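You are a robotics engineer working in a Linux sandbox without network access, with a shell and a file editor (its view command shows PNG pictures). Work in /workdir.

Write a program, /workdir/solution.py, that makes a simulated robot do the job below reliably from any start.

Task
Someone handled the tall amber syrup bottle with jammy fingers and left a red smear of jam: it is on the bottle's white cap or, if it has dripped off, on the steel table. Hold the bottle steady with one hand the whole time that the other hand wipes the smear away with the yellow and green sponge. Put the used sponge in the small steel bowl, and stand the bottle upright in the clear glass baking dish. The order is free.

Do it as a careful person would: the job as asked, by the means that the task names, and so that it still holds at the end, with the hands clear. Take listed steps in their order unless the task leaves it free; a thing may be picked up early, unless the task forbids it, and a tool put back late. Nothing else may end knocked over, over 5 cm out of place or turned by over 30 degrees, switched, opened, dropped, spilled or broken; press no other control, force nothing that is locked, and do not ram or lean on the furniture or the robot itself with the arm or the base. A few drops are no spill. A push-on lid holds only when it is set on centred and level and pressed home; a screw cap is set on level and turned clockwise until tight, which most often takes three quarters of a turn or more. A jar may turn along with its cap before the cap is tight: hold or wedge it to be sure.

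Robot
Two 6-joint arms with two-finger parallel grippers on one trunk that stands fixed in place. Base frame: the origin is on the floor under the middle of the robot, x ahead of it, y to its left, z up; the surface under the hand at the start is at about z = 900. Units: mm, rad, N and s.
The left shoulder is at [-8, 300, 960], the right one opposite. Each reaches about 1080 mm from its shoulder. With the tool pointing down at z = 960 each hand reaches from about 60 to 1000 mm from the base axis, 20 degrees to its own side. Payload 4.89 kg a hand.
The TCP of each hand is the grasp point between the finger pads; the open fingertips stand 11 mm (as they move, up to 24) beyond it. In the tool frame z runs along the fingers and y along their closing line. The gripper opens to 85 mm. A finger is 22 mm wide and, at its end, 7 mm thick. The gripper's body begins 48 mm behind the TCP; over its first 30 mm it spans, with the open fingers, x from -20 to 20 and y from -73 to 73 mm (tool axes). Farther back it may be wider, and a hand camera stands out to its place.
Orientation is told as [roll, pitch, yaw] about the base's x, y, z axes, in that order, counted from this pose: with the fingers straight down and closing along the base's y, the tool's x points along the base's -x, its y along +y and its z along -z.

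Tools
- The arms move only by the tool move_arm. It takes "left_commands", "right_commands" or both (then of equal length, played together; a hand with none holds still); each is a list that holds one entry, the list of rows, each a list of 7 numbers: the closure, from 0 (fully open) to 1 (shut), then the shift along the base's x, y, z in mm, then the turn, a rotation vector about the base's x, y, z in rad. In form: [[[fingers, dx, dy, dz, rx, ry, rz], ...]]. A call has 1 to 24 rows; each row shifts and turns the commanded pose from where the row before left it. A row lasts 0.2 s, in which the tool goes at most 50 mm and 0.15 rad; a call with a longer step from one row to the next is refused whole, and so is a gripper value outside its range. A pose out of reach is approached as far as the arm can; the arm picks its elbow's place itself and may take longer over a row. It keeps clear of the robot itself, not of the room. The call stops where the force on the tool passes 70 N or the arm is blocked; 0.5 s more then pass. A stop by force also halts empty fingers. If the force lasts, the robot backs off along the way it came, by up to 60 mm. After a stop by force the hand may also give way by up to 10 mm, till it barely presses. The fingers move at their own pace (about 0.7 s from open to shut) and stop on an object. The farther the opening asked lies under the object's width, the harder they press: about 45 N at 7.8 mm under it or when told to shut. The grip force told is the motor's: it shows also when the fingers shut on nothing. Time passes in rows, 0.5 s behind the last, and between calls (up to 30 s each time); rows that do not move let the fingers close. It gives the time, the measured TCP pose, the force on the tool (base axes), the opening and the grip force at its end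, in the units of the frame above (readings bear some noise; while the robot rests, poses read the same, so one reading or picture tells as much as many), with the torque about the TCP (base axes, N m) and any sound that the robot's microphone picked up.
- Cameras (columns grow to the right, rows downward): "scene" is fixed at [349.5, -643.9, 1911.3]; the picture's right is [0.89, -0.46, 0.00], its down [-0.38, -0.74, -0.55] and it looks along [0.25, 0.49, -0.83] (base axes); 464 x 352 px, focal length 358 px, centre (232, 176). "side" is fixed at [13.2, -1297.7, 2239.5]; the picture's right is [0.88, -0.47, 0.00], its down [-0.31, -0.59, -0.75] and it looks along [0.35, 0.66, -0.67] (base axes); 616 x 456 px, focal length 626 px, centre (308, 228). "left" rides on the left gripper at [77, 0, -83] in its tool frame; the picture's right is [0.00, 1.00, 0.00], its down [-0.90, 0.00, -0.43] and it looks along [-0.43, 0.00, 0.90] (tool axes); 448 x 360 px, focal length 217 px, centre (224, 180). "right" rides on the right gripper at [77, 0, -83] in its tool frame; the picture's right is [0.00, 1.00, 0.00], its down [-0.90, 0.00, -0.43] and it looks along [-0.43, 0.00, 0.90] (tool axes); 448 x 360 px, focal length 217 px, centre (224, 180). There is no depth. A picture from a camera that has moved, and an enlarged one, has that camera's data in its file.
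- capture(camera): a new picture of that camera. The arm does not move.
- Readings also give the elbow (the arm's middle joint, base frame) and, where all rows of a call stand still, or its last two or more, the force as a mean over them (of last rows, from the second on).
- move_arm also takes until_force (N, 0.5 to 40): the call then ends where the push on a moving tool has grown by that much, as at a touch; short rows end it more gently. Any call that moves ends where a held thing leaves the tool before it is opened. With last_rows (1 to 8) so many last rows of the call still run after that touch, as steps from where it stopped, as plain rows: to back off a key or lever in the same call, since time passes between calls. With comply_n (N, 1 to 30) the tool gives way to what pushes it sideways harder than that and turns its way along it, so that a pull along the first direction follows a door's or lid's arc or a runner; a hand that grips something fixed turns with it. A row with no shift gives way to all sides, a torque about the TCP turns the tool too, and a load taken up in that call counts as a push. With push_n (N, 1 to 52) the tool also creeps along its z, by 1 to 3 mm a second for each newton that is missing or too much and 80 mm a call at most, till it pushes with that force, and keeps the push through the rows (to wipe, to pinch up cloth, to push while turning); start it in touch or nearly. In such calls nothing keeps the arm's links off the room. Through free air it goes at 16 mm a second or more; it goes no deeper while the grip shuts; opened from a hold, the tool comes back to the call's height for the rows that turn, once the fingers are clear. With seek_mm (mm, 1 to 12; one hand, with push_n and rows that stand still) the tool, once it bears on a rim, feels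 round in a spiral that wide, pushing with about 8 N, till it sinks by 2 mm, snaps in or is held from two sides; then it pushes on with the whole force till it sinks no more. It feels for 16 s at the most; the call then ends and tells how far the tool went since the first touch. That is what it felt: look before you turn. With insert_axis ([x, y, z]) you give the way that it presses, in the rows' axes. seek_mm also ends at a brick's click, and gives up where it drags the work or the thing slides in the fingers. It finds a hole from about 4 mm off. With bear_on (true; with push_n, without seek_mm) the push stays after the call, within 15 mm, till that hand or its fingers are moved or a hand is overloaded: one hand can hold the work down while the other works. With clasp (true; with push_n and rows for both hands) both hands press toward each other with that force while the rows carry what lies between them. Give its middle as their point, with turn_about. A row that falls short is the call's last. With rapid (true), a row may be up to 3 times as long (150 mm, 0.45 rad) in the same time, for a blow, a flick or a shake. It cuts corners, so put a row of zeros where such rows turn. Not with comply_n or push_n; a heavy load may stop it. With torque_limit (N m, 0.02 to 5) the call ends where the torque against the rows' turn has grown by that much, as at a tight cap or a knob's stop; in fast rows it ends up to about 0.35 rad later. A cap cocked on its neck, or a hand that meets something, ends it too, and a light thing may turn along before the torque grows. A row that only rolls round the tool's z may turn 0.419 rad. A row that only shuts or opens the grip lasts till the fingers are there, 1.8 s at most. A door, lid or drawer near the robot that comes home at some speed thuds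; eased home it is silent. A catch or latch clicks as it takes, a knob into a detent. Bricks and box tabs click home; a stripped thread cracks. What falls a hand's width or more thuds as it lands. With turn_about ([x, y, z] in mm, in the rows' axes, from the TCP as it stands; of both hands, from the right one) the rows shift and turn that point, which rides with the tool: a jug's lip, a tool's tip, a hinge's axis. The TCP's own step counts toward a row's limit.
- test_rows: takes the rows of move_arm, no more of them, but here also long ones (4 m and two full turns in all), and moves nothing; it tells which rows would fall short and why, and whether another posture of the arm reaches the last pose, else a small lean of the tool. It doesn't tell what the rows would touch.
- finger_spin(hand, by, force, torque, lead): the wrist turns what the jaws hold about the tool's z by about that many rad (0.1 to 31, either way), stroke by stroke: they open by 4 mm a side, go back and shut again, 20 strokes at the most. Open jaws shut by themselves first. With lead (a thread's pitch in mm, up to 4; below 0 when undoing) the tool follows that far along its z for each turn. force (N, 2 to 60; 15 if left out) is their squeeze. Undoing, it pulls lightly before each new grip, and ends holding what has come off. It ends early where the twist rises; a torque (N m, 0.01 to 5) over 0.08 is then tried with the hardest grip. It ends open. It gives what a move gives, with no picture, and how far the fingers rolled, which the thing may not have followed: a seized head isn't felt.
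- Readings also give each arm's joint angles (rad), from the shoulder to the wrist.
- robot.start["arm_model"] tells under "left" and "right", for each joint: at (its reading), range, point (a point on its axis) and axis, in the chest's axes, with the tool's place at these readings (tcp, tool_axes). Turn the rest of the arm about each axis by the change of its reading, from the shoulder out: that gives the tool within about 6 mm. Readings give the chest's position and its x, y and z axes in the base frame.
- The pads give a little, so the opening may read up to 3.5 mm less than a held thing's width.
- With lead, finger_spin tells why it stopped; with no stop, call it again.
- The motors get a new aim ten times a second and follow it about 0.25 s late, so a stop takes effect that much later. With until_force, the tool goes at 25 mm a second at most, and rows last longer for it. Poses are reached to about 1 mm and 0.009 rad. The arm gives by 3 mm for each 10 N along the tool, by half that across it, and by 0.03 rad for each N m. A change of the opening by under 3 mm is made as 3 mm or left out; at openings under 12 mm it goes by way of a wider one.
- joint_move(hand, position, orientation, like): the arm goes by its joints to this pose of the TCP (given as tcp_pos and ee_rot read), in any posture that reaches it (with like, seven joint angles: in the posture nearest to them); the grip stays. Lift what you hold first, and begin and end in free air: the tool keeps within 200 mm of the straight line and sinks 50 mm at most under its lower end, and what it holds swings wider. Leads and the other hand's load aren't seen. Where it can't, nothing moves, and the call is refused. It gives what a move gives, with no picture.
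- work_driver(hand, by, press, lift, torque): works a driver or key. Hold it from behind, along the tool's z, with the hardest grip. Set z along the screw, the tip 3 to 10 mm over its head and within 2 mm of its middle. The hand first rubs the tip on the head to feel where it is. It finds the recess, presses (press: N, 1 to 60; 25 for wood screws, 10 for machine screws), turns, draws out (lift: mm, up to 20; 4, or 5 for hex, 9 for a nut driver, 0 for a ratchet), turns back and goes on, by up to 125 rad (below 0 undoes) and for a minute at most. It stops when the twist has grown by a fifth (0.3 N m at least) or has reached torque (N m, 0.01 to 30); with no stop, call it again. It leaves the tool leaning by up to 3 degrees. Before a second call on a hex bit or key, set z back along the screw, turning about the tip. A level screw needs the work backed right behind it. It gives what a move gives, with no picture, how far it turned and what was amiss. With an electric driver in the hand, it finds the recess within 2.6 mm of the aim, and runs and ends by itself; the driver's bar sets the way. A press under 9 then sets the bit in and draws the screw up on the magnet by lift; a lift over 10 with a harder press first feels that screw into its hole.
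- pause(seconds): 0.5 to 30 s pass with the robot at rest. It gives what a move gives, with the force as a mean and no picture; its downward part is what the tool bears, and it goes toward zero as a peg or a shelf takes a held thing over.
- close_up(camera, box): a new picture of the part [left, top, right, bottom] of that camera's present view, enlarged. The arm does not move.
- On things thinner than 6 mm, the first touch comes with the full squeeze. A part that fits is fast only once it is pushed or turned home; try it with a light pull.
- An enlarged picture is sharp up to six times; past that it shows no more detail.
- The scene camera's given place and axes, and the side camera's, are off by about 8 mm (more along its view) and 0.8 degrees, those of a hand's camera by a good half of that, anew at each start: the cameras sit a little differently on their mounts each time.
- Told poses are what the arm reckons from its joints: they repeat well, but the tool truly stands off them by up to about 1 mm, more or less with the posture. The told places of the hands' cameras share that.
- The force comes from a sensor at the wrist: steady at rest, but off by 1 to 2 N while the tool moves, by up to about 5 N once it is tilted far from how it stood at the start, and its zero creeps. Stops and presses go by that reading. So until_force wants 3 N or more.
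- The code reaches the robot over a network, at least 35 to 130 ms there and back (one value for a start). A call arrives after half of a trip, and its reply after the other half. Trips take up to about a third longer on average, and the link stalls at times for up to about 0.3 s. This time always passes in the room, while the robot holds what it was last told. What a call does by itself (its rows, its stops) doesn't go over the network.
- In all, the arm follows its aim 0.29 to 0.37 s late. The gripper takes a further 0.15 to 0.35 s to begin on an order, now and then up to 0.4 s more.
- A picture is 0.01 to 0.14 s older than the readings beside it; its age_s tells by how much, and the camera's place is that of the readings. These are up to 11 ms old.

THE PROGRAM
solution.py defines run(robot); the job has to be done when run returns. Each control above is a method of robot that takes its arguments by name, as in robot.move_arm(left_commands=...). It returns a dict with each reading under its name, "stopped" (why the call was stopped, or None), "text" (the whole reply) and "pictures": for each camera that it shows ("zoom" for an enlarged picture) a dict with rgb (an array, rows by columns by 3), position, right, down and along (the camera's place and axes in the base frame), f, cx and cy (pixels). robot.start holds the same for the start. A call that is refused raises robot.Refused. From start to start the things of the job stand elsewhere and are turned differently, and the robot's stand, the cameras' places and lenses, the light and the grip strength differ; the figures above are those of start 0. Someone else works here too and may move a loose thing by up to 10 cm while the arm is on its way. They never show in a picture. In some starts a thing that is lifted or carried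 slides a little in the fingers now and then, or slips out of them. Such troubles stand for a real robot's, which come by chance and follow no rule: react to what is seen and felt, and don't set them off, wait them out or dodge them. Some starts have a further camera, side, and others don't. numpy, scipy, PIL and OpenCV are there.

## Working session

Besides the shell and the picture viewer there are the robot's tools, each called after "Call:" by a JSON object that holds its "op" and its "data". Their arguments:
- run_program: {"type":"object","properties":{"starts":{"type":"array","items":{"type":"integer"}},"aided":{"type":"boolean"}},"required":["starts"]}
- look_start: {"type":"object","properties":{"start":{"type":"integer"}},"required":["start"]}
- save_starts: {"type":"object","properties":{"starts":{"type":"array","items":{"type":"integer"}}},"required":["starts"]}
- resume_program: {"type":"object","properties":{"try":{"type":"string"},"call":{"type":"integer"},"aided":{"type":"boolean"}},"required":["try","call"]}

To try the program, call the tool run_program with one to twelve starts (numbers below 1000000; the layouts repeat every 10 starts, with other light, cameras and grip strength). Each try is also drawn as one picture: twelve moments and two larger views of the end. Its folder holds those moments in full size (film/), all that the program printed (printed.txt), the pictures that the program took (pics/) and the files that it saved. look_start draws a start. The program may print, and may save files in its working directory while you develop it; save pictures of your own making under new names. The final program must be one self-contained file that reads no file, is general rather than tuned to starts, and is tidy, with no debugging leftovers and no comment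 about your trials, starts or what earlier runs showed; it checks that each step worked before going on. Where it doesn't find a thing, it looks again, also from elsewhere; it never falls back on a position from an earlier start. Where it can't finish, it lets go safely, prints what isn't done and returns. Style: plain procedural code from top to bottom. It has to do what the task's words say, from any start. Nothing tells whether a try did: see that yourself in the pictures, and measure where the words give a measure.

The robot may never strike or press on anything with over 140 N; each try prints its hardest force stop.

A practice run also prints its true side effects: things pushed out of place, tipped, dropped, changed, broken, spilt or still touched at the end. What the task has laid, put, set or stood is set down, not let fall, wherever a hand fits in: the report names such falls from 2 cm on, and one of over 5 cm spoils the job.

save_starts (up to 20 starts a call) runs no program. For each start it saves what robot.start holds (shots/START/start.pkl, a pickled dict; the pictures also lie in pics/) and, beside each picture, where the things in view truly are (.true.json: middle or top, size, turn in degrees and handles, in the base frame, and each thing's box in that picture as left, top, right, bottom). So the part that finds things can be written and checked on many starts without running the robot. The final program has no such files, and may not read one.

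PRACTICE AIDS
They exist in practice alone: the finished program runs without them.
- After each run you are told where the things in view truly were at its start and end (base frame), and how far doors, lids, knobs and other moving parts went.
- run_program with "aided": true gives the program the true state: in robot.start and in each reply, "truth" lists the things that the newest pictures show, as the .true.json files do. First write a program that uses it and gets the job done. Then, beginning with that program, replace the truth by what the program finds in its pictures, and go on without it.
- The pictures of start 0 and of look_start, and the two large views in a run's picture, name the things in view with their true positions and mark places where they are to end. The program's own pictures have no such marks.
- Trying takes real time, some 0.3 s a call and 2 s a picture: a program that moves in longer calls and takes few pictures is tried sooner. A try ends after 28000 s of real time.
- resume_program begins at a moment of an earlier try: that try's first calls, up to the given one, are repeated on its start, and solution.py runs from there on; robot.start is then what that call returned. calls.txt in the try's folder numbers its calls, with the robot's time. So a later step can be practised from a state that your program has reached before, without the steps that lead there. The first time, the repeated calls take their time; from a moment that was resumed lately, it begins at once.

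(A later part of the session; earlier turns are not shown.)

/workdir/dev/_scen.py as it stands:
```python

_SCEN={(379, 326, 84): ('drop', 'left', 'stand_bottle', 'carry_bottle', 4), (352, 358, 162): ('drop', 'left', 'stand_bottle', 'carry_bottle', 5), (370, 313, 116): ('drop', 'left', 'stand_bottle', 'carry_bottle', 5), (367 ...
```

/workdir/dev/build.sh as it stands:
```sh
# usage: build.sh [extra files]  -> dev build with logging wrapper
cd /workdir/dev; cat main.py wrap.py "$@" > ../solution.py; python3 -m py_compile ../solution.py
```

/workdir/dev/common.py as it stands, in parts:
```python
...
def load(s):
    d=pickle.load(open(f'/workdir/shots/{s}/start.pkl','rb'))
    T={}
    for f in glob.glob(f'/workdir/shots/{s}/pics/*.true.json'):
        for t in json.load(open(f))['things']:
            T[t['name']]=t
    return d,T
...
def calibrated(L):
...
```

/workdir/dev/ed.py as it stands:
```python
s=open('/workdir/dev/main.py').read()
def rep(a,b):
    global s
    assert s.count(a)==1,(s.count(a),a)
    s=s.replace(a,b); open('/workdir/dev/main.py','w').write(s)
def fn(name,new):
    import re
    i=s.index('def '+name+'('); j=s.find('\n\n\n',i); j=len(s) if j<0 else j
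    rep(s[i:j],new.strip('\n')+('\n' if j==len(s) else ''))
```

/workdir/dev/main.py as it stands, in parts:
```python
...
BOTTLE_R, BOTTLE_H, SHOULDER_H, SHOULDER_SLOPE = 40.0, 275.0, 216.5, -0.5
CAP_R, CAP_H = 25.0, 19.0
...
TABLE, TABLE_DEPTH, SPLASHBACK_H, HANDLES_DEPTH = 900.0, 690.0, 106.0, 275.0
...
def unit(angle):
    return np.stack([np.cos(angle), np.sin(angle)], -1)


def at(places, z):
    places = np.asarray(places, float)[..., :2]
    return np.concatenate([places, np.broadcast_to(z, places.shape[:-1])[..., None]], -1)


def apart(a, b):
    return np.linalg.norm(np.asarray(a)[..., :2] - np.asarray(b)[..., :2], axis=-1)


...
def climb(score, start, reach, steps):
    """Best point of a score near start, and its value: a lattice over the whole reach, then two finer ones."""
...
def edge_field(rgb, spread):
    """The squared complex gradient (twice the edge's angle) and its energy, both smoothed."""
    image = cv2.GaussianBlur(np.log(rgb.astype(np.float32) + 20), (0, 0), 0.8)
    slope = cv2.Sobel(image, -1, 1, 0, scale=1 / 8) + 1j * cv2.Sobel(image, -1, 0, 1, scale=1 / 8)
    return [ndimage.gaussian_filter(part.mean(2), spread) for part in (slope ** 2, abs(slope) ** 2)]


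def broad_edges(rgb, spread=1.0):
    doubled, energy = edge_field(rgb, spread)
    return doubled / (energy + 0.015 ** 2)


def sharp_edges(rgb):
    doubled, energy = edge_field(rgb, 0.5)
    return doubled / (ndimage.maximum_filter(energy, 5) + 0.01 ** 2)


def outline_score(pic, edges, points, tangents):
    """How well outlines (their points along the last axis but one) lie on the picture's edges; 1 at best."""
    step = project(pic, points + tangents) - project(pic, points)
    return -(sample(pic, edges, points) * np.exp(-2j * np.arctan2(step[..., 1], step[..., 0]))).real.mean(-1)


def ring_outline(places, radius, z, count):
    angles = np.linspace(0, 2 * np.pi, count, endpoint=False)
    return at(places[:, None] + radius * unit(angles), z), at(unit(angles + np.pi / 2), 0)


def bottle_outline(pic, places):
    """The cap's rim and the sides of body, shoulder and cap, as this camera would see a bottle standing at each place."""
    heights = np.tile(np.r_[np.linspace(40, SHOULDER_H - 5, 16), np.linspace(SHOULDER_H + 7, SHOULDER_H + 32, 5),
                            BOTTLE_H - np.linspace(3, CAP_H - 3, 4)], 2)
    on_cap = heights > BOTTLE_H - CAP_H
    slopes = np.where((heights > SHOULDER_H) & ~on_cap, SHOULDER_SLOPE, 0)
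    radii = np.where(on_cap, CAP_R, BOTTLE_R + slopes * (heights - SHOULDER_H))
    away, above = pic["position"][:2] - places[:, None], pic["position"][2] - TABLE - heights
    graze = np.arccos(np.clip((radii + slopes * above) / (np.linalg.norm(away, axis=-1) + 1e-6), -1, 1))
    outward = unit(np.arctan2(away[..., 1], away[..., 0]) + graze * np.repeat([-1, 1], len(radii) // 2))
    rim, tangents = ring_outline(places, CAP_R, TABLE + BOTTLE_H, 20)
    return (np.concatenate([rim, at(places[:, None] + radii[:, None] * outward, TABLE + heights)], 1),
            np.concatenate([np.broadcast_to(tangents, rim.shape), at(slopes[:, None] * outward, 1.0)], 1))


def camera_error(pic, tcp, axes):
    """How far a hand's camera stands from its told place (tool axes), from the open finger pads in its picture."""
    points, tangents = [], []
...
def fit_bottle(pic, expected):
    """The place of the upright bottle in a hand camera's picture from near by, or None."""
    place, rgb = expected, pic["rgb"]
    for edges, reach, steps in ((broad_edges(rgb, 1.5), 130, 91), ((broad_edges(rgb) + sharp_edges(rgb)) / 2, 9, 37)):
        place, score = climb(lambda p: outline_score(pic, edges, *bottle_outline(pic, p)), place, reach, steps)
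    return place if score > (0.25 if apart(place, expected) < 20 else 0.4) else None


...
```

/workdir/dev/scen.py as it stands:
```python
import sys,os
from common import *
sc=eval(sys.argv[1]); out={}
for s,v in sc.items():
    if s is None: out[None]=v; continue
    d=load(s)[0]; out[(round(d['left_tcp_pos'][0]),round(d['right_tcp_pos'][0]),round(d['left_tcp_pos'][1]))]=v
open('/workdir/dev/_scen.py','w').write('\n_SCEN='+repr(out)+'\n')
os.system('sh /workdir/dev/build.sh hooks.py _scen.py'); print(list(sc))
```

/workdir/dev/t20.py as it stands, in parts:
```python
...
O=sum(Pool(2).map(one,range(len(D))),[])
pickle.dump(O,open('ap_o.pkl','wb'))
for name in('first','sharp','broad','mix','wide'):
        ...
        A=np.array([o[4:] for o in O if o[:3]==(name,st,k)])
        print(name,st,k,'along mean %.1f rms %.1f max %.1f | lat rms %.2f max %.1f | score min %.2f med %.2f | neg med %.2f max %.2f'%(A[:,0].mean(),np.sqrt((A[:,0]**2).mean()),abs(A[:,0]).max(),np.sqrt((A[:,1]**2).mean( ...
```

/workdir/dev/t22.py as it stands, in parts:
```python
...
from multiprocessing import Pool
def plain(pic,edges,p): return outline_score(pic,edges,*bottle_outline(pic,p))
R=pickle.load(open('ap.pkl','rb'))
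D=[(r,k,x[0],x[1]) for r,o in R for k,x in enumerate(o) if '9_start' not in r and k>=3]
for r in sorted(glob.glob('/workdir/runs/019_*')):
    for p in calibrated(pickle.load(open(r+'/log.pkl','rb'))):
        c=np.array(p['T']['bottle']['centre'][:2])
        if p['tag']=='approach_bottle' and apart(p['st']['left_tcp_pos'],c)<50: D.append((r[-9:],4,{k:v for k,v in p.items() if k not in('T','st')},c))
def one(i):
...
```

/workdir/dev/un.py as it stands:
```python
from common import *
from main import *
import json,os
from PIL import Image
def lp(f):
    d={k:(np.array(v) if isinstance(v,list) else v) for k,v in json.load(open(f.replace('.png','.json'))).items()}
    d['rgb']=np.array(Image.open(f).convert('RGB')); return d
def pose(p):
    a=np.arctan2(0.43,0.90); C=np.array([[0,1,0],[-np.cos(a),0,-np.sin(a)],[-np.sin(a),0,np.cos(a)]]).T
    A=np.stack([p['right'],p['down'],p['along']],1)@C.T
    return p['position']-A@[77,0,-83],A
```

View /workdir/dev/o.png

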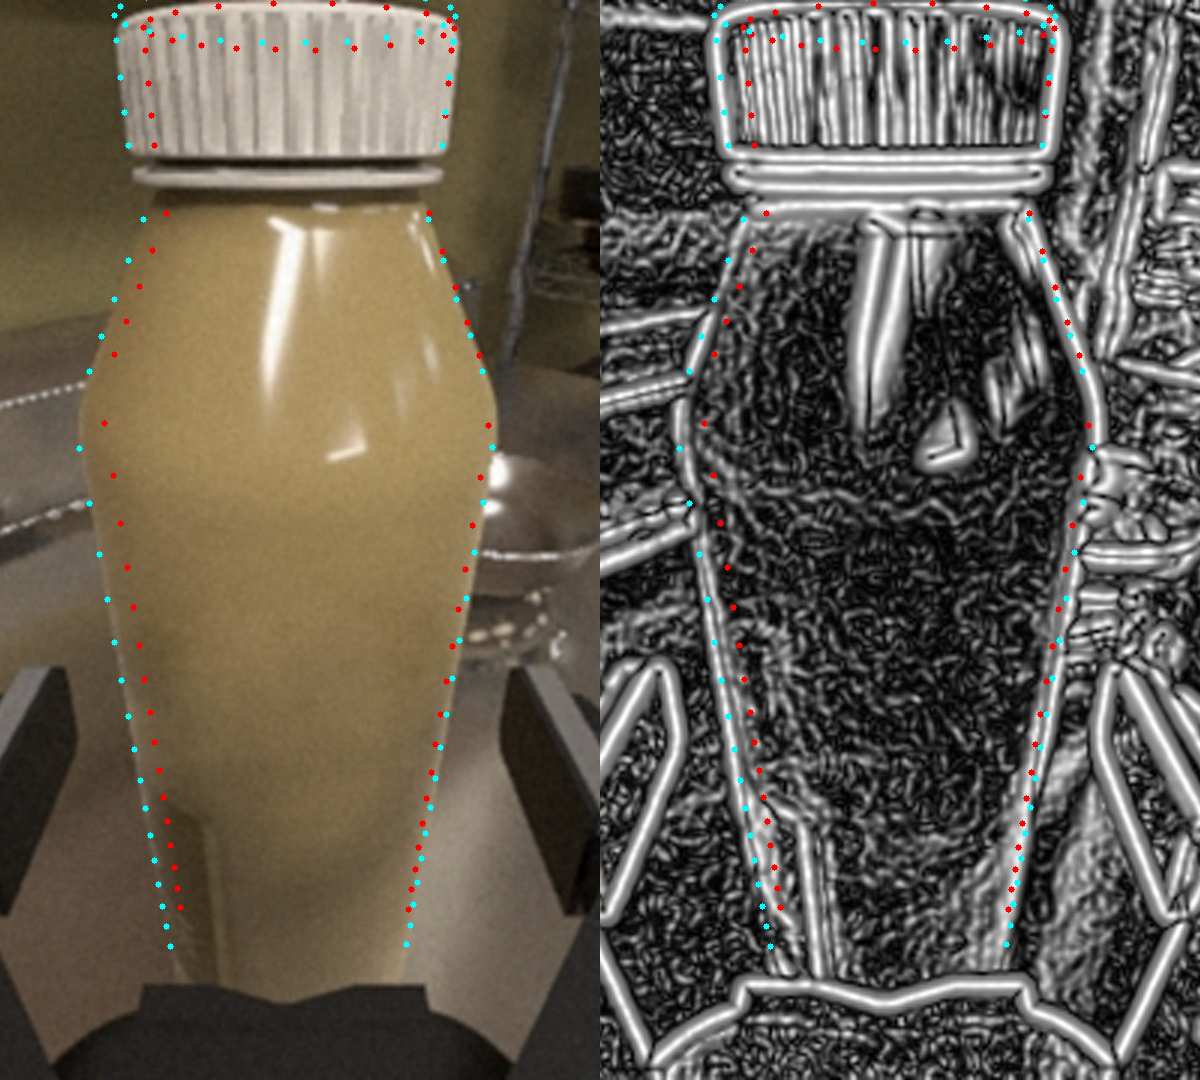

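```bash
cd /workdir/dev && python3 - <<'E'
from ed import *
fn('bottle_outline','''
def bottle_outline(pic, places):
    """The sides of body, shoulder and cap and, from above, the cap's rim, as this camera sees a bottle at each place."""
    heights = np.tile(np.r_[np.linspace(40, SHOULDER_H - 5, 16), np.linspace(SHOULDER_H + 7, SHOULDER_H + 32, 5),
                            BOTTLE_H - np.linspace(3, CAP_H - 3, 4)], 2)
    on_cap = heights > BOTTLE_H - CAP_H
    slopes = np.where((heights > SHOULDER_H) & ~on_cap, SHOULDER_SLOPE, 0)
    radii = np.where(on_cap, CAP_R, BOTTLE_R + slopes * (heights - SHOULDER_H))
    away, above = pic["position"][:2] - places[:, None], pic["position"][2] - TABLE - heights
    graze = np.arccos(np.clip((radii + slopes * above) / (np.linalg.norm(away, axis=-1) + 1e-6), -1, 1))
    outward = unit(np.arctan2(away[..., 1], away[..., 0]) + graze * np.repeat([-1, 1], len(radii) // 2))
    sides, upward = at(places[:, None] + radii[:, None] * outward, TABLE + heights), at(slopes[:, None] * outward, 1.0)
    if pic["position"][2] < TABLE + BOTTLE_H:
        return sides, upward
    rim, tangents = ring_outline(places, CAP_R, TABLE + BOTTLE_H, 20)
    return np.concatenate([rim, sides], 1), np.concatenate([np.broadcast_to(tangents, rim.shape), upward], 1)
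''')
E
cat > t23.py <<'E'
from un import *
from multiprocessing import Pool
R=pickle.load(open('ap.pkl','rb'))
D=[(r,k,*x[:3]) for r,o in R for k,x in enumerate(o) if not ('9_start' in r and k>2)]
for r in sorted(glob.glob('/workdir/runs/019_*')):
    for p in calibrated(pickle.load(open(r+'/log.pkl','rb'))):
        c=np.array(p['T']['bottle']['centre'][:2]); t=p['st']['left_tcp_pos']; d=apart(t,c)
        if p['tag']=='approach_bottle' and t[2]<1100: D.append((r[-9:],int(1+(d<130)+(d<90)+(d<55)),{k:v for k,v in p.items() if k not in('T','st')},c,(c-t[:2])/d))
def plain(pic,edges,p): return outline_score(pic,edges,*bottle_outline(pic,p))
def one(i):
    r,k,q,c,h=D[i]; rng=np.random.default_rng(i); out=[]
    for stress in (0,1,1):
        p=q
        if stress:
            Rm=Rotation.from_rotvec(rng.normal(0,0.006,3)).as_matrix()
            p=dict(q,rgb=np.clip(q['rgb']*rng.uniform(.65,1.35)*rng.uniform(.9,1.1,3)+rng.normal(0,1.5,q['rgb'].shape),0,255).astype(np.uint8),**{a:Rm@q[a] for a in('right','down','along')})
        st=c+rng.normal(0,4,2)
        B15,B1,S=broad_edges(p['rgb'],1.5),broad_edges(p['rgb']),sharp_edges(p['rgb'])
        d,e=edge_field(p['rgb'],1.5); W=d/(ndimage.maximum_filter(e,9)+0.012**2)
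        x0,s0=climb(lambda x:plain(p,B15,x),st,130,91)
        n0,ns=climb(lambda x:plain(p,B15,x)*(apart(x,c)>45),st,130,91)
        out.append(('first',stress,k,r,(x0-c)@h,(x0-c)@[-h[1],h[0]],s0,ns))
        for name,E in (('sharp',S),('mix',(B1+S)/2),('wide',W)):
            x,s=climb(lambda x:plain(p,E,x),x0,9,37); _,ns=climb(lambda x:plain(p,E,x),n0,9,37)
            out.append((name,stress,k,r,(x-c)@h,(x-c)@[-h[1],h[0]],s,ns))
    return out
O=sum(Pool(2).map(one,range(len(D))),[])
pickle.dump(O,open('ap_o.pkl','wb'))
for name in('first','sharp','mix','wide'):
  for st in (0,1):
    for k in range(5):
        A=np.array([o[4:] for o in O if o[:3]==(name,st,k)])
        print(name,st,k,len(A),'along mean %.1f rms %.1f max %.1f | lat rms %.2f max %.1f | score min %.2f med %.2f | neg med %.2f max %.2f'%(A[:,0].mean(),np.sqrt((A[:,0]**2).mean()),abs(A[:,0]).max(),np.sqrt((A[:,1]**2).mean()),abs(A[:,1]).max(),A[:,2].min(),np.median(A[:,2]),np.median(A[:,3]),A[:,3].max()))
E
time python3 t23.py
```

```text
first 0 0 32 along mean 1.2 rms 2.6 max 7.6 | lat rms 1.54 max 4.1 | score min 0.72 med 0.78 | neg med 0.37 max 0.47
first 0 1 50 along mean 3.8 rms 5.6 max 12.1 | lat rms 1.25 max 4.0 | score min 0.73 med 0.82 | neg med 0.58 max 0.64
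first 0 2 50 along mean 2.8 rms 3.6 max 8.0 | lat rms 0.99 max 2.8 | score min 0.75 med 0.82 | neg med 0.51 max 0.59
first 0 3 42 along mean 2.6 rms 3.2 max 7.1 | lat rms 0.89 max 2.3 | score min 0.73 med 0.80 | neg med 0.45 max 0.56
first 0 4 42 along mean 2.1 rms 2.6 max 4.8 | lat rms 0.78 max 1.9 | score min 0.67 med 0.76 | neg med 0.40 max 0.46
first 1 0 64 along mean 1.4 rms 3.5 max 10.3 | lat rms 2.59 max 7.5 | score min 0.71 med 0.77 | neg med 0.37 max 0.48
first 1 1 100 along mean 3.4 rms 5.4 max 10.7 | lat rms 1.99 max 5.3 | score min 0.69 med 0.79 | neg med 0.57 max 0.63
first 1 2 100 along mean 3.0 rms 3.9 max 8.4 | lat rms 1.40 max 3.9 | score min 0.71 med 0.81 | neg med 0.50 max 0.60
first 1 3 84 along mean 2.2 rms 2.8 max 6.2 | lat rms 1.35 max 3.4 | score min 0.70 med 0.80 | neg med 0.45 max 0.56
first 1 4 84 along mean 2.2 rms 2.7 max 4.8 | lat rms 1.12 max 2.5 | score min 0.62 med 0.75 | neg med 0.40 max 0.47
sharp 0 0 32 along mean -0.2 rms 1.7 max 3.6 | lat rms 1.29 max 3.2 | score min 0.45 med 0.56 | neg med 0.25 max 0.31
sharp 0 1 50 along mean -1.2 rms 2.1 max 5.0 | lat rms 1.13 max 3.2 | score min 0.43 med 0.60 | neg med 0.39 max 0.51
sharp 0 2 50 along mean -0.4 rms 1.4 max 3.4 | lat rms 0.96 max 2.4 | score min 0.44 med 0.59 | neg med 0.33 max 0.41
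sharp 0 3 42 along mean 0.4 rms 2.9 max 12.5 | lat rms 1.12 max 3.5 | score min 0.41 med 0.56 | neg med 0.29 max 0.38
sharp 0 4 42 along mean 0.6 rms 1.6 max 5.3 | lat rms 0.87 max 2.1 | score min 0.37 med 0.50 | neg med 0.28 max 0.35
sharp 1 0 64 along mean -0.1 rms 2.9 max 7.6 | lat rms 2.29 max 6.5 | score min 0.43 med 0.56 | neg med 0.24 max 0.31
sharp 1 1 100 along mean -0.2 rms 2.6 max 8.7 | lat rms 1.97 max 5.3 | score min 0.35 med 0.56 | neg med 0.37 max 0.50
sharp 1 2 100 along mean 0.7 rms 2.7 max 13.2 | lat rms 1.37 max 3.7 | score min 0.40 med 0.54 | neg med 0.33 max 0.43
sharp 1 3 84 along mean 0.9 rms 3.2 max 14.4 | lat rms 1.49 max 4.7 | score min 0.35 med 0.53 | neg med 0.28 max 0.39
sharp 1 4 84 along mean 1.2 rms 2.4 max 8.8 | lat rms 1.27 max 4.5 | score min 0.31 med 0.47 | neg med 0.27 max 0.37
mix 0 0 32 along mean -0.0 rms 1.7 max 4.1 | lat rms 1.31 max 3.2 | score min 0.62 med 0.69 | neg med 0.30 max 0.36
mix 0 1 50 along mean -0.8 rms 1.9 max 5.0 | lat rms 1.13 max 3.3 | score min 0.61 med 0.71 | neg med 0.47 max 0.56
mix 0 2 50 along mean -0.1 rms 1.3 max 3.2 | lat rms 0.95 max 2.4 | score min 0.62 med 0.71 | neg med 0.41 max 0.49
mix 0 3 42 along mean 0.0 rms 1.1 max 3.5 | lat rms 0.85 max 2.2 | score min 0.57 med 0.67 | neg med 0.35 max 0.45
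mix 0 4 42 along mean 0.5 rms 1.2 max 4.1 | lat rms 0.82 max 2.1 | score min 0.50 med 0.62 | neg med 0.33 max 0.40
mix 1 0 64 along mean 0.0 rms 2.9 max 7.6 | lat rms 2.32 max 6.7 | score min 0.58 med 0.68 | neg med 0.30 max 0.36
mix 1 1 100 along mean 0.2 rms 2.8 max 9.3 | lat rms 1.97 max 5.4 | score min 0.55 med 0.68 | neg med 0.46 max 0.55
mix 1 2 100 along mean 0.6 rms 2.0 max 5.1 | lat rms 1.37 max 3.7 | score min 0.56 med 0.67 | neg med 0.40 max 0.51
mix 1 3 84 along mean 0.6 rms 1.6 max 4.1 | lat rms 1.33 max 3.4 | score min 0.48 med 0.67 | neg med 0.35 max 0.47
mix 1 4 84 along mean 1.2 rms 2.0 max 5.6 | lat rms 1.17 max 3.0 | score min 0.43 med 0.61 | neg med 0.32 max 0.42
wide 0 0 32 along mean 0.1 rms 1.7 max 4.2 | lat rms 1.35 max 3.3 | score min 0.48 med 0.56 | neg med 0.25 max 0.31
wide 0 1 50 along mean -0.3 rms 1.5 max 4.5 | lat rms 1.17 max 3.5 | score min 0.46 med 0.60 | neg med 0.38 max 0.49
wide 0 2 50 along mean -0.0 rms 1.0 max 2.3 | lat rms 0.98 max 2.5 | score min 0.51 med 0.62 | neg med 0.34 max 0.45
wide 0 3 42 along mean 0.2 rms 1.0 max 2.8 | lat rms 0.89 max 2.2 | score min 0.44 med 0.60 | neg med 0.29 max 0.42
wide 0 4 42 along mean 0.5 rms 1.1 max 3.2 | lat rms 0.83 max 2.0 | score min 0.43 med 0.56 | neg med 0.27 max 0.34
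wide 1 0 64 along mean 0.1 rms 2.9 max 7.2 | lat rms 2.36 max 6.7 | score min 0.45 med 0.55 | neg med 0.25 max 0.32
wide 1 1 100 along mean -0.0 rms 1.7 max 5.1 | lat rms 1.95 max 5.3 | score min 0.42 med 0.57 | neg med 0.37 max 0.50
wide 1 2 100 along mean 0.4 rms 1.5 max 4.2 | lat rms 1.37 max 3.7 | score min 0.42 med 0.59 | neg med 0.34 max 0.45
wide 1 3 84 along mean 0.4 rms 1.1 max 3.1 | lat rms 1.32 max 3.5 | score min 0.40 med 0.59 | neg med 0.28 max 0.42
wide 1 4 84 along mean 0.9 rms 1.5 max 4.7 | lat rms 1.14 max 2.8 | score min 0.31 med 0.53 | neg med 0.27 max 0.35
real	4m20.234s
user	7m44.522s
sys	0m7.375s
```

```bash
cd /workdir/dev && python3 - <<'E'
from ed import *
rep('(0.25 if apart(place, expected) < 20 else 0.4)','(0.33 if apart(place, expected) < 20 else 0.4)')
E
python3 scen.py "{0:('drop','left','stand_bottle','carry_bottle',5),2:('drop','left','stand_bottle','carry_bottle',5),3:('drop','left','stand_bottle','carry_bottle',6),4:('drop','left','stand_bottle','carry_bottle',5),5:('drop','left','stand_bottle','carry_bottle',5),7:('drop','left','stand_bottle','carry_bottle',4),9:('drop','left','stand_bottle','carry_bottle',7),16:('none',)}"
```

```text
[0, 2, 3, 4, 5, 7, 9, 16]
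```

Call:
{"op": "run_program", "data": {"starts": [0,2,3,4,5,7,9,16], "aided": true}}

```text
start 0: the program ran to its end; ended at 280 s after 163 calls; force stops 0; side effects: none; picture: runs/020_start0/film.png
truly, at the start (base frame, mm): corn syrup bottle middle [540.0, 0.0, 1037.0], turned -90.0 degrees; bench sponge middle [745.0, -285.0, 916.0]; prep bowl middle [528.0, -461.0, 930.0], turned 49.0 degrees; glass baking dish middle [789.0, 68.0, 928.0], turned 93.0 degrees
truly, at the end (base frame, mm): corn syrup bottle middle [784.0, 73.0, 1040.0], turned -71.0 degrees; bench sponge middle [526.0, -462.0, 938.0]; prep bowl middle [526.0, -461.0, 930.0], turned 49.0 degrees; glass baking dish middle [789.0, 68.0, 928.0], turned 93.0 degrees
truly, parts that move: wall cabinet right door turns from 0 (shut) to 100 (open) degrees: 0 at the start, 0 to 0 on the way, 0 at the end; steel table top drawer slides from 0 (shut) to 420 (open) mm: 0 at the start, 0 to 0 on the way, 0 at the end; steel table second drawer slides from 0 (shut) to 420 (open) mm: 0 at the start, 0 to 0 on the way, 0 at the end
scenario drop ['left', 'stand_bottle', 'carry_bottle', 5]
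Done: the smear is wiped away, the sponge lies in the bowl and the bottle stands in the dish.

start 2: the program ran to its end; ended at 388 s after 224 calls; force stops 0; side effects: none; picture: runs/020_start2/film.png
truly, at the start (base frame, mm): corn syrup bottle middle [529.0, 8.0, 1037.0], turned 58.0 degrees; bench sponge middle [598.0, -391.0, 916.0]; prep bowl middle [744.0, -435.0, 930.0], turned -109.0 degrees; glass baking dish middle [746.0, 258.0, 928.0], turned -97.0 degrees
truly, at the end (base frame, mm): corn syrup bottle middle [747.0, 249.0, 1040.0], turned 85.0 degrees; bench sponge middle [744.0, -435.0, 937.0]; prep bowl middle [744.0, -435.0, 930.0], turned -109.0 degrees; glass baking dish middle [746.0, 258.0, 928.0], turned -97.0 degrees; coffee filter pack middle [785.0, 535.0, 964.0], turned 0.0 degrees
truly, parts that move: wall cabinet right door turns from 0 (shut) to 100 (open) degrees: 0 at the start, 0 to 0 on the way, 0 at the end
scenario drop ['left', 'stand_bottle', 'carry_bottle', 5]
Done: the smear is wiped away, the sponge lies in the bowl and the bottle stands in the dish.

start 3: the program ran to its end; ended at 288 s after 164 calls; force stops 0; side effects: none; picture: runs/020_start3/film.png
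truly, at the start (base frame, mm): corn syrup bottle middle [607.0, 4.0, 1037.0], turned -14.0 degrees; bench sponge middle [578.0, -264.0, 916.0]; prep bowl middle [849.0, -218.0, 930.0], turned -75.0 degrees; glass baking dish middle [733.0, 280.0, 928.0], turned -5.0 degrees
truly, at the end (base frame, mm): corn syrup bottle middle [735.0, 283.0, 1040.0], turned 12.0 degrees; bench sponge middle [847.0, -216.0, 938.0]; prep bowl middle [847.0, -218.0, 930.0], turned -75.0 degrees; glass baking dish middle [733.0, 280.0, 928.0], turned -5.0 degrees; coffee filter pack middle [835.0, 535.0, 964.0], turned 0.0 degrees
truly, parts that move: wall cabinet right door turns from 0 (shut) to 100 (open) degrees: 0 at the start, 0 to 0 on the way, 0 at the end
scenario drop ['left', 'stand_bottle', 'carry_bottle', 6]
Done: the smear is wiped away, the sponge lies in the bowl and the bottle stands in the dish.

start 4: the program ran to its end; ended at 333 s after 197 calls; force stops 0; side effects: none; picture: runs/020_start4/film.png
truly, at the start (base frame, mm): corn syrup bottle middle [544.0, 35.0, 1037.0], turned -59.0 degrees; bench sponge middle [439.0, -115.0, 916.0]; prep bowl middle [731.0, -262.0, 930.0], turned -94.0 degrees; glass baking dish middle [677.0, 299.0, 928.0], turned 76.0 degrees
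truly, at the end (base frame, mm): corn syrup bottle middle [676.0, 293.0, 1040.0], turned -35.0 degrees; bench sponge middle [730.0, -261.0, 937.0]; prep bowl middle [731.0, -262.0, 930.0], turned -94.0 degrees; glass baking dish middle [677.0, 299.0, 928.0], turned 76.0 degrees
truly, parts that move: wall cabinet right door turns from 0 (shut) to 100 (open) degrees: 0 at the start, 0 to 0 on the way, 0 at the end
scenario drop ['left', 'stand_bottle', 'carry_bottle', 5]
Done: the smear is wiped away, the sponge lies in the bowl and the bottle stands in the dish.

start 5: the program ran to its end; ended at 342 s after 200 calls; force stops 0; side effects: none; picture: runs/020_start5/film.png
truly, at the start (base frame, mm): corn syrup bottle middle [537.0, -18.0, 1037.0], turned 57.0 degrees; bench sponge middle [804.0, -233.0, 916.0]; prep bowl middle [672.0, -480.0, 930.0], turned -47.0 degrees; glass baking dish middle [654.0, 249.0, 928.0], turned 156.0 degrees
truly, at the end (base frame, mm): corn syrup bottle middle [658.0, 244.0, 1040.0], turned 85.0 degrees; bench sponge middle [670.0, -481.0, 939.0]; prep bowl middle [671.0, -480.0, 930.0], turned -47.0 degrees; glass baking dish middle [654.0, 249.0, 928.0], turned 156.0 degrees
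truly, parts that move: wall cabinet right door turns from 0 (shut) to 100 (open) degrees: 0 at the start, 0 to 0 on the way, 0 at the end
scenario drop ['left', 'stand_bottle', 'carry_bottle', 5]
Done: the smear is wiped away, the sponge lies in the bowl and the bottle stands in the dish.

start 7: the program ran to its end; ended at 449 s after 255 calls; force stops 0; side effects: none; picture: runs/020_start7/film.png
truly, at the start (base frame, mm): corn syrup bottle middle [540.0, 50.0, 1037.0], turned -90.0 degrees; bench sponge middle [562.0, -88.0, 916.0]; prep bowl middle [766.0, -270.0, 930.0], turned 47.0 degrees; glass baking dish middle [764.0, 192.0, 928.0], turned -95.0 degrees
truly, at the end (base frame, mm): corn syrup bottle middle [760.0, 193.0, 1040.0], turned -63.0 degrees; bench sponge middle [765.0, -269.0, 938.0]; prep bowl middle [765.0, -270.0, 930.0], turned 47.0 degrees; glass baking dish middle [764.0, 192.0, 928.0], turned -95.0 degrees
truly, parts that move: wall cabinet right door turns from 0 (shut) to 100 (open) degrees: 0 at the start, 0 to 0 on the way, 0 at the end
scenario drop ['left', 'stand_bottle', 'carry_bottle', 4]
Done: the smear is wiped away, the sponge lies in the bowl and the bottle stands in the dish.

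start 9: the program ran to its end; ended at 301 s after 170 calls; force stops 0; side effects: prep bowl was pushed out of place; bench sponge was let fall 4 cm into its place; picture: runs/020_start9/film.png
truly, at the start (base frame, mm): corn syrup bottle middle [478.0, -14.0, 1037.0], turned 34.0 degrees; bench sponge middle [490.0, -166.0, 916.0]; prep bowl middle [535.0, -495.0, 930.0], turned 49.0 degrees; glass baking dish middle [635.0, 232.0, 928.0], turned -158.0 degrees
truly, at the end (base frame, mm): corn syrup bottle middle [626.0, 232.0, 1040.0], turned 64.0 degrees; bench sponge middle [541.0, -455.0, 940.0]; prep bowl middle [544.0, -460.0, 930.0], turned 127.0 degrees; glass baking dish middle [635.0, 232.0, 928.0], turned -158.0 degrees
truly, parts that move: wall cabinet right door turns from 0 (shut) to 100 (open) degrees: 0 at the start, 0 to 0 on the way, 0 at the end
scenario drop ['left', 'stand_bottle', 'carry_bottle', 7]
Done: the smear is wiped away, the sponge lies in the bowl and the bottle stands in the dish.

start 16: the program ran to its end; ended at 277 s after 158 calls; force stops 0; side effects: none; picture: runs/020_start16/film.png
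truly, at the start (base frame, mm): corn syrup bottle middle [489.0, -19.0, 1037.0], turned 142.0 degrees; bench sponge middle [345.0, -197.0, 916.0]; prep bowl middle [573.0, -303.0, 930.0], turned 114.0 degrees; glass baking dish middle [734.0, 223.0, 928.0], turned -101.0 degrees
truly, at the end (base frame, mm): corn syrup bottle middle [739.0, 223.0, 1040.0], turned 171.0 degrees; bench sponge middle [572.0, -302.0, 938.0]; prep bowl middle [572.0, -303.0, 930.0], turned 114.0 degrees; glass baking dish middle [734.0, 223.0, 928.0], turned -101.0 degrees; coffee filter pack middle [735.0, 535.0, 964.0], turned 0.0 degrees
truly, parts that move: wall cabinet right door turns from 0 (shut) to 100 (open) degrees: 0 at the start, 0 to 0 on the way, 0 at the end
scenario none []
Done: the smear is wiped away, the sponge lies in the bowl and the bottle stands in the dish.
```

```bash
cd /workdir && grep -B12 -A30 -m1 "fit_bowl" runs/020_start9/log.txt | cut -c1-230; for r in runs/019_start9 runs/015_start109 runs/015_start119 runs/017_start9 runs/009_start9; do echo $r; grep -A16 -m1 "fit_bowl" $r/log.txt | cut -c1-230; done; ls runs/020_start9/pics/*right.png | xargs -n1 basename | tr '\n' ' '
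```

```text
   * sponge -> [478.0, -91.0, 1230.0]  rel [0, 0, -20]
   > fit_cap  (([478.2, -14.5]), 24.5)
   > cap_dirt  0
190.7 travel r - [359.8, -300.7, 1344.2] [1.2, -0.6, 0.0] 42.8 7.0 []
   * sponge -> [367.0, -297.0, 1325.0]  rel [7, 4, -19]
   > jam_on_table  (0, '')
   > sponge_shift  1.0
   > make_room  1.3
195.7 travel r - [474.9, -299.4, 1343.5] [0.4, -0.9, 0.9] 42.8 6.5 []
199.3 travel r - [474.8, -300.0, 1015.5] [0.2, -0.4, 0.5] 42.8 7.1 []
201.9 travel r - [543.4, -500.1, 1014.2] [-0.4, -0.2, 0.2] 42.8 6.5 []
   * sponge -> [541.0, -508.0, 995.0]  rel [-2, -8, -19]
   > fit_bowl  [ 530.  -494.7]
   > sponge_shift  1.0
   > make_room  1.3
205.9 travel r - [530.0, -494.2, 1014.9] [-0.4, -0.4, 0.6] 42.8 6.6 []
   * sponge -> [529.0, -502.0, 996.0]  rel [-1, -8, -19]
   > fit_bowl  [ 529.  -497.7]
208.6 travel r - [530.8, -490.5, 1015.3] [-0.2, -1.2, 0.9] 42.8 6.4 []
213.1 lay_sponge r stopped in row 18 (right hand): the force on the tool changed by as much as was asked; the commanded pose now  [530.5, -490.8, 951.1] [-0.5, -2.2, 2.4] 42.8 6.7 []
214.9 set_opening r - [530.5, -490.6, 950.2] [-1.1, -1.4, 0.6] 72.0 0.0 []
216.7 lay_sponge r - [530.6, -490.7, 1015.8] [-0.9, -1.2, 0.9] 72.0 0.0 []
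   * sponge -> [536.0, -500.0, 982.0]  rel [5, -9, -34]
   > fit_sponge  (([ 540. , -499.5]), 1.2835151478955964, ([90., 60., 32.]))
   > fit_bowl  [ 529. -494.]
220.8 travel r - [475.6, -299.2, 1015.6] [-0.1, -0.8, 0.9] 72.0 0.0 []
224.4 travel r - [475.7, -300.8, 1344.6] [1.3, -0.2, -1.0] 72.0 0.2 []
226.4 travel r - [359.9, -243.8, 1345.2] [1.5, -0.4, -0.8] 72.0 0.1 []
227.4 travel r - [359.3, -229.7, 1345.0] [1.9, -0.3, -1.1] 72.0 0.1 []
   * sponge -> [541.0, -455.0, 940.0] 
   * bowl -> [544.0, -460.0, 930.0] 0
   > bottle_slide  0.0
232.0 carry_bottle l - [477.8, -13.3, 1111.3] [0.2, 2.2, -14.5] 78.5 23.2 []
   * bottle -> [478.0, -14.0, 1082.0] 0 rel [0, -1, -29]
   > bottle_slide  0.0
234.9 carry_bottle l - [477.4, -13.3, 1152.1] [0.0, 2.6, -14.8] 78.5 23.3 []
   * bottle -> [478.0, -14.0, 1123.0] 0 rel [0, -1, -29]
   > bottle_slide  0.0
239.5 carry_bottle l - [507.5, 35.8, 1151.8] [0.0, 2.4, -15.3] 78.5 23.9 []
   * bottle -> [508.0, 35.0, 1122.0] 0 rel [0, -1, -30]
   > bottle_slide  0.0
244.0 carry_bottle l - [538.1, 84.8, 1152.6] [-0.9, 2.6, -14.9] 78.5 22.9 []
   * bottle -> [539.0, 84.0, 1123.0] 0 rel [1, -1, -30]
runs/019_start9
   > fit_bowl  [ 537.7 -492.7]
   > sponge_shift  0.0
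   > make_room  1.3
222.9 travel r - [537.6, -492.9, 1015.4] [0.4, -1.1, 0.2] 42.5 6.5 []
   * sponge -> [536.0, -501.0, 996.0]  rel [-2, -8, -19]
   > fit_bowl  [ 530.3 -496.7]
225.6 travel r - [532.1, -489.1, 1014.8] [-0.4, -0.9, 0.5] 42.5 6.4 []
229.9 lay_sponge r stopped in row 18 (right hand): the force on the tool changed by as much as was asked; the commanded pose now  [532.3, -489.9, 953.4] [-0.2, -1.9, 2.4] 42.8 7.0 []
231.7 set_opening r - [532.5, -489.3, 952.9] [0.0, -1.5, 1.1] 72.8 0.0 []
233.6 lay_sponge r - [531.8, -489.2, 1015.5] [-0.4, -0.9, 0.0] 72.8 0.1 []
   * sponge -> [534.0, -498.0, 940.0]  rel [2, -9, -75]
   > fit_sponge  (([ 537.5, -500. ]), 1.3734008294274058, ([90., 60., 32.]))
   > fit_bowl  [ 530.3 -493.7]
237.5 travel r - [474.5, -300.3, 1015.0] [0.1, -0.5, 0.6] 72.8 0.0 []
241.1 travel r - [474.5, -300.3, 1345.4] [1.4, -0.4, -0.6] 72.8 0.1 []
243.2 travel r - [360.0, -244.1, 1345.1] [1.3, -0.2, -1.0] 72.8 0.0 []
244.2 travel r - [360.1, -230.0, 1345.0] [2.0, 0.0, -0.7] 72.8 0.0 []
runs/015_start109
   > fit_bowl  [ 533.3 -494. ]
196.2 travel r - [535.7, -486.8, 1015.2] [0.3, -0.7, 0.5] 42.0 6.7 []
200.6 lay_sponge r stopped in row 18 (right hand): the force on the tool changed by as much as was asked; the commanded pose now  [536.0, -486.6, 951.9] [0.0, -1.1, 2.1] 42.3 7.2 []
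202.5 set_opening r - [535.8, -486.7, 951.4] [0.0, -0.3, 0.3] 72.4 0.1 []
204.2 lay_sponge r - [535.6, -486.6, 1015.6] [0.4, -0.4, -0.1] 72.4 0.0 []
   * sponge -> [535.0, -494.0, 940.0]  rel [-1, -7, -75]
   * bowl -> [536.0, -492.0, 930.0] 0
   > fit_sponge  (([ 533.2, -491.6]), 1.2860656572715654, ([90., 60., 32.]))
   > fit_bowl  [ 533. -489.]
208.2 travel r - [476.8, -300.2, 1014.8] [-0.4, -0.9, -0.2] 72.4 0.0 []
211.7 travel r - [477.5, -300.1, 1345.6] [-0.6, -0.6, -1.4] 72.4 0.1 []
213.8 travel r - [361.6, -243.9, 1344.6] [-0.7, -0.9, -0.9] 72.4 0.0 []
214.7 travel r - [362.6, -229.7, 1345.0] [-0.6, -1.2, -1.3] 72.4 0.1 []
   > bottle_slide  0.0
219.4 carry_bottle l - [476.9, -13.3, 1112.6] [-1.8, 0.0, -13.6] 78.0 34.3 []
   * bottle -> [478.0, -14.0, 1078.0] 0 rel [1, -1, -35]
   > bottle_slide  2.0
runs/015_start119
   > fit_bowl  [ 536.3 -497.7]
192.7 travel r - [537.8, -489.6, 1015.5] [0.9, 0.8, 1.5] 41.2 6.6 []
197.1 lay_sponge r stopped in row 18 (right hand): the force on the tool changed by as much as was asked; the commanded pose now  [538.5, -490.6, 952.9] [0.6, 0.2, 3.5] 41.2 7.1 []
198.8 set_opening r - [538.5, -489.4, 951.8] [0.9, 0.3, 1.4] 71.9 0.0 []
200.6 lay_sponge r - [537.2, -489.5, 1015.5] [1.0, 0.6, 1.4] 71.9 0.0 []
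   * sponge -> [537.0, -495.0, 940.0]  rel [0, -6, -76]
   * bowl -> [536.0, -491.0, 930.0] 0
   > fit_sponge  (([ 539. , -497.5]), 1.3258182633890148, ([90., 60., 32.]))
   > fit_bowl  [ 533.  -492.3]
204.6 travel r - [474.5, -300.3, 1015.4] [0.2, 0.0, -0.6] 71.9 0.1 []
208.1 travel r - [474.7, -301.1, 1344.5] [-0.7, -1.0, -1.7] 71.9 0.1 []
210.1 travel r - [358.8, -243.6, 1344.5] [-1.0, -0.9, -1.6] 71.9 0.0 []
211.1 travel r - [358.5, -229.7, 1345.6] [-1.0, -1.0, -1.5] 71.9 0.0 []
   > bottle_slide  0.0
215.4 carry_bottle l - [477.9, -14.0, 1111.5] [-0.4, 0.2, -10.1] 77.9 41.3 []
   * bottle -> [478.0, -14.0, 1082.0] 0 rel [0, 0, -30]
   > bottle_slide  0.0
runs/017_start9
   > fit_bowl  [ 531.7 -496.3]
   > sponge_shift  -49.0
281.0 travel r - [399.9, -210.3, 1015.1] [0.5, -1.2, 0.7] 42.5 6.7 []
286.2 lay_sponge r stopped in row 23 (right hand): the force on the tool changed by as much as was asked; the commanded pose now  [400.0, -210.2, 937.3] [0.5, -0.8, 1.3] 42.8 7.1 []
288.0 set_opening r - [400.2, -210.5, 936.4] [0.6, -0.5, 1.1] 71.5 0.1 []
290.0 lay_sponge r - [399.6, -210.3, 1015.9] [0.2, -1.2, 1.0] 71.5 0.0 []
   > make_room  0.0
291.0 travel r - [399.9, -210.6, 1014.8] [0.4, -1.0, 0.7] 71.5 0.0 []
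   * sponge -> [400.0, -211.0, 916.0]  rel [0, 0, -99]
   > fit_sponge  (([ 399.9, -209.3]), 3.141592653589793, ([90., 60., 32.]))
293.4 travel r - [399.8, -208.6, 1014.6] [0.5, -0.2, 0.3] 71.5 0.0 []
295.2 set_opening r - [399.8, -208.7, 1014.6] [0.6, -0.5, 0.5] 80.8 0.1 []
299.4 pick_sponge r - [400.3, -208.7, 929.8] [0.4, -1.2, 0.4] 80.8 0.0 []
302.1 set_opening r - [400.8, -208.4, 931.9] [0.0, -1.1, 5.7] 42.8 8.2 []
304.2 pick_sponge r - [399.1, -210.3, 1013.4] [-0.2, -1.0, 1.0] 42.0 6.6 []
   * sponge -> [399.0, -211.0, 991.0]  rel [0, -1, -22]
   > sponge_shift  1.0
runs/009_start9
   > fit_bowl  [ 531.7 -496.3]
   > make_room  1.3
182.3 travel r - [532.3, -495.8, 1014.5] [-0.5, -0.5, 0.8] 42.5 6.3 []
   * sponge -> [530.0, -504.0, 993.0]  rel [-2, -8, -22]
   > fit_bowl  [ 531.  -495.3]
184.9 travel r - [532.3, -486.7, 1015.4] [-0.3, -0.7, 0.7] 42.5 6.3 []
189.3 lay_sponge r stopped in row 18 (right hand): the force on the tool changed by as much as was asked; the commanded pose now  [532.8, -488.0, 953.6] [-0.8, -1.0, 2.5] 42.5 6.4 []
191.1 set_opening r - [532.9, -487.0, 953.9] [-0.5, -0.6, 0.9] 72.5 0.0 []
192.9 lay_sponge r - [532.4, -486.8, 1015.2] [-0.3, -1.1, 0.3] 72.5 0.1 []
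   * sponge -> [533.0, -494.0, 940.0]  rel [1, -7, -75]
   * bowl -> [536.0, -492.0, 930.0] 0
   > fit_sponge  (([ 537. , -495.5]), 1.304544266811189, ([90., 60., 32.]))
   > fit_bowl  [ 531.7 -493. ]
197.0 travel r - [474.2, -299.3, 1014.8] [0.4, -0.8, 0.4] 72.5 0.0 []
200.6 travel r - [475.8, -299.6, 1345.5] [1.3, 0.2, -0.9] 72.5 0.0 []
202.7 travel r - [360.3, -243.7, 1344.5] [1.6, 0.3, -1.3] 72.5 0.1 []
203.7 travel r - [359.6, -230.1, 1345.3] [1.3, -0.5, -0.4] 72.5 0.2 []
000_right.png 007_right.png 014_right.png 046_right.png 056_right.png 060_right.png 069_right.png 077_right.png 102_right.png 106_right.png 110_right.png 114_right.png 120_right.png 122_right.png 125_right.png 132_right.png 139_right.png 180_right.png 196_right.png 
```

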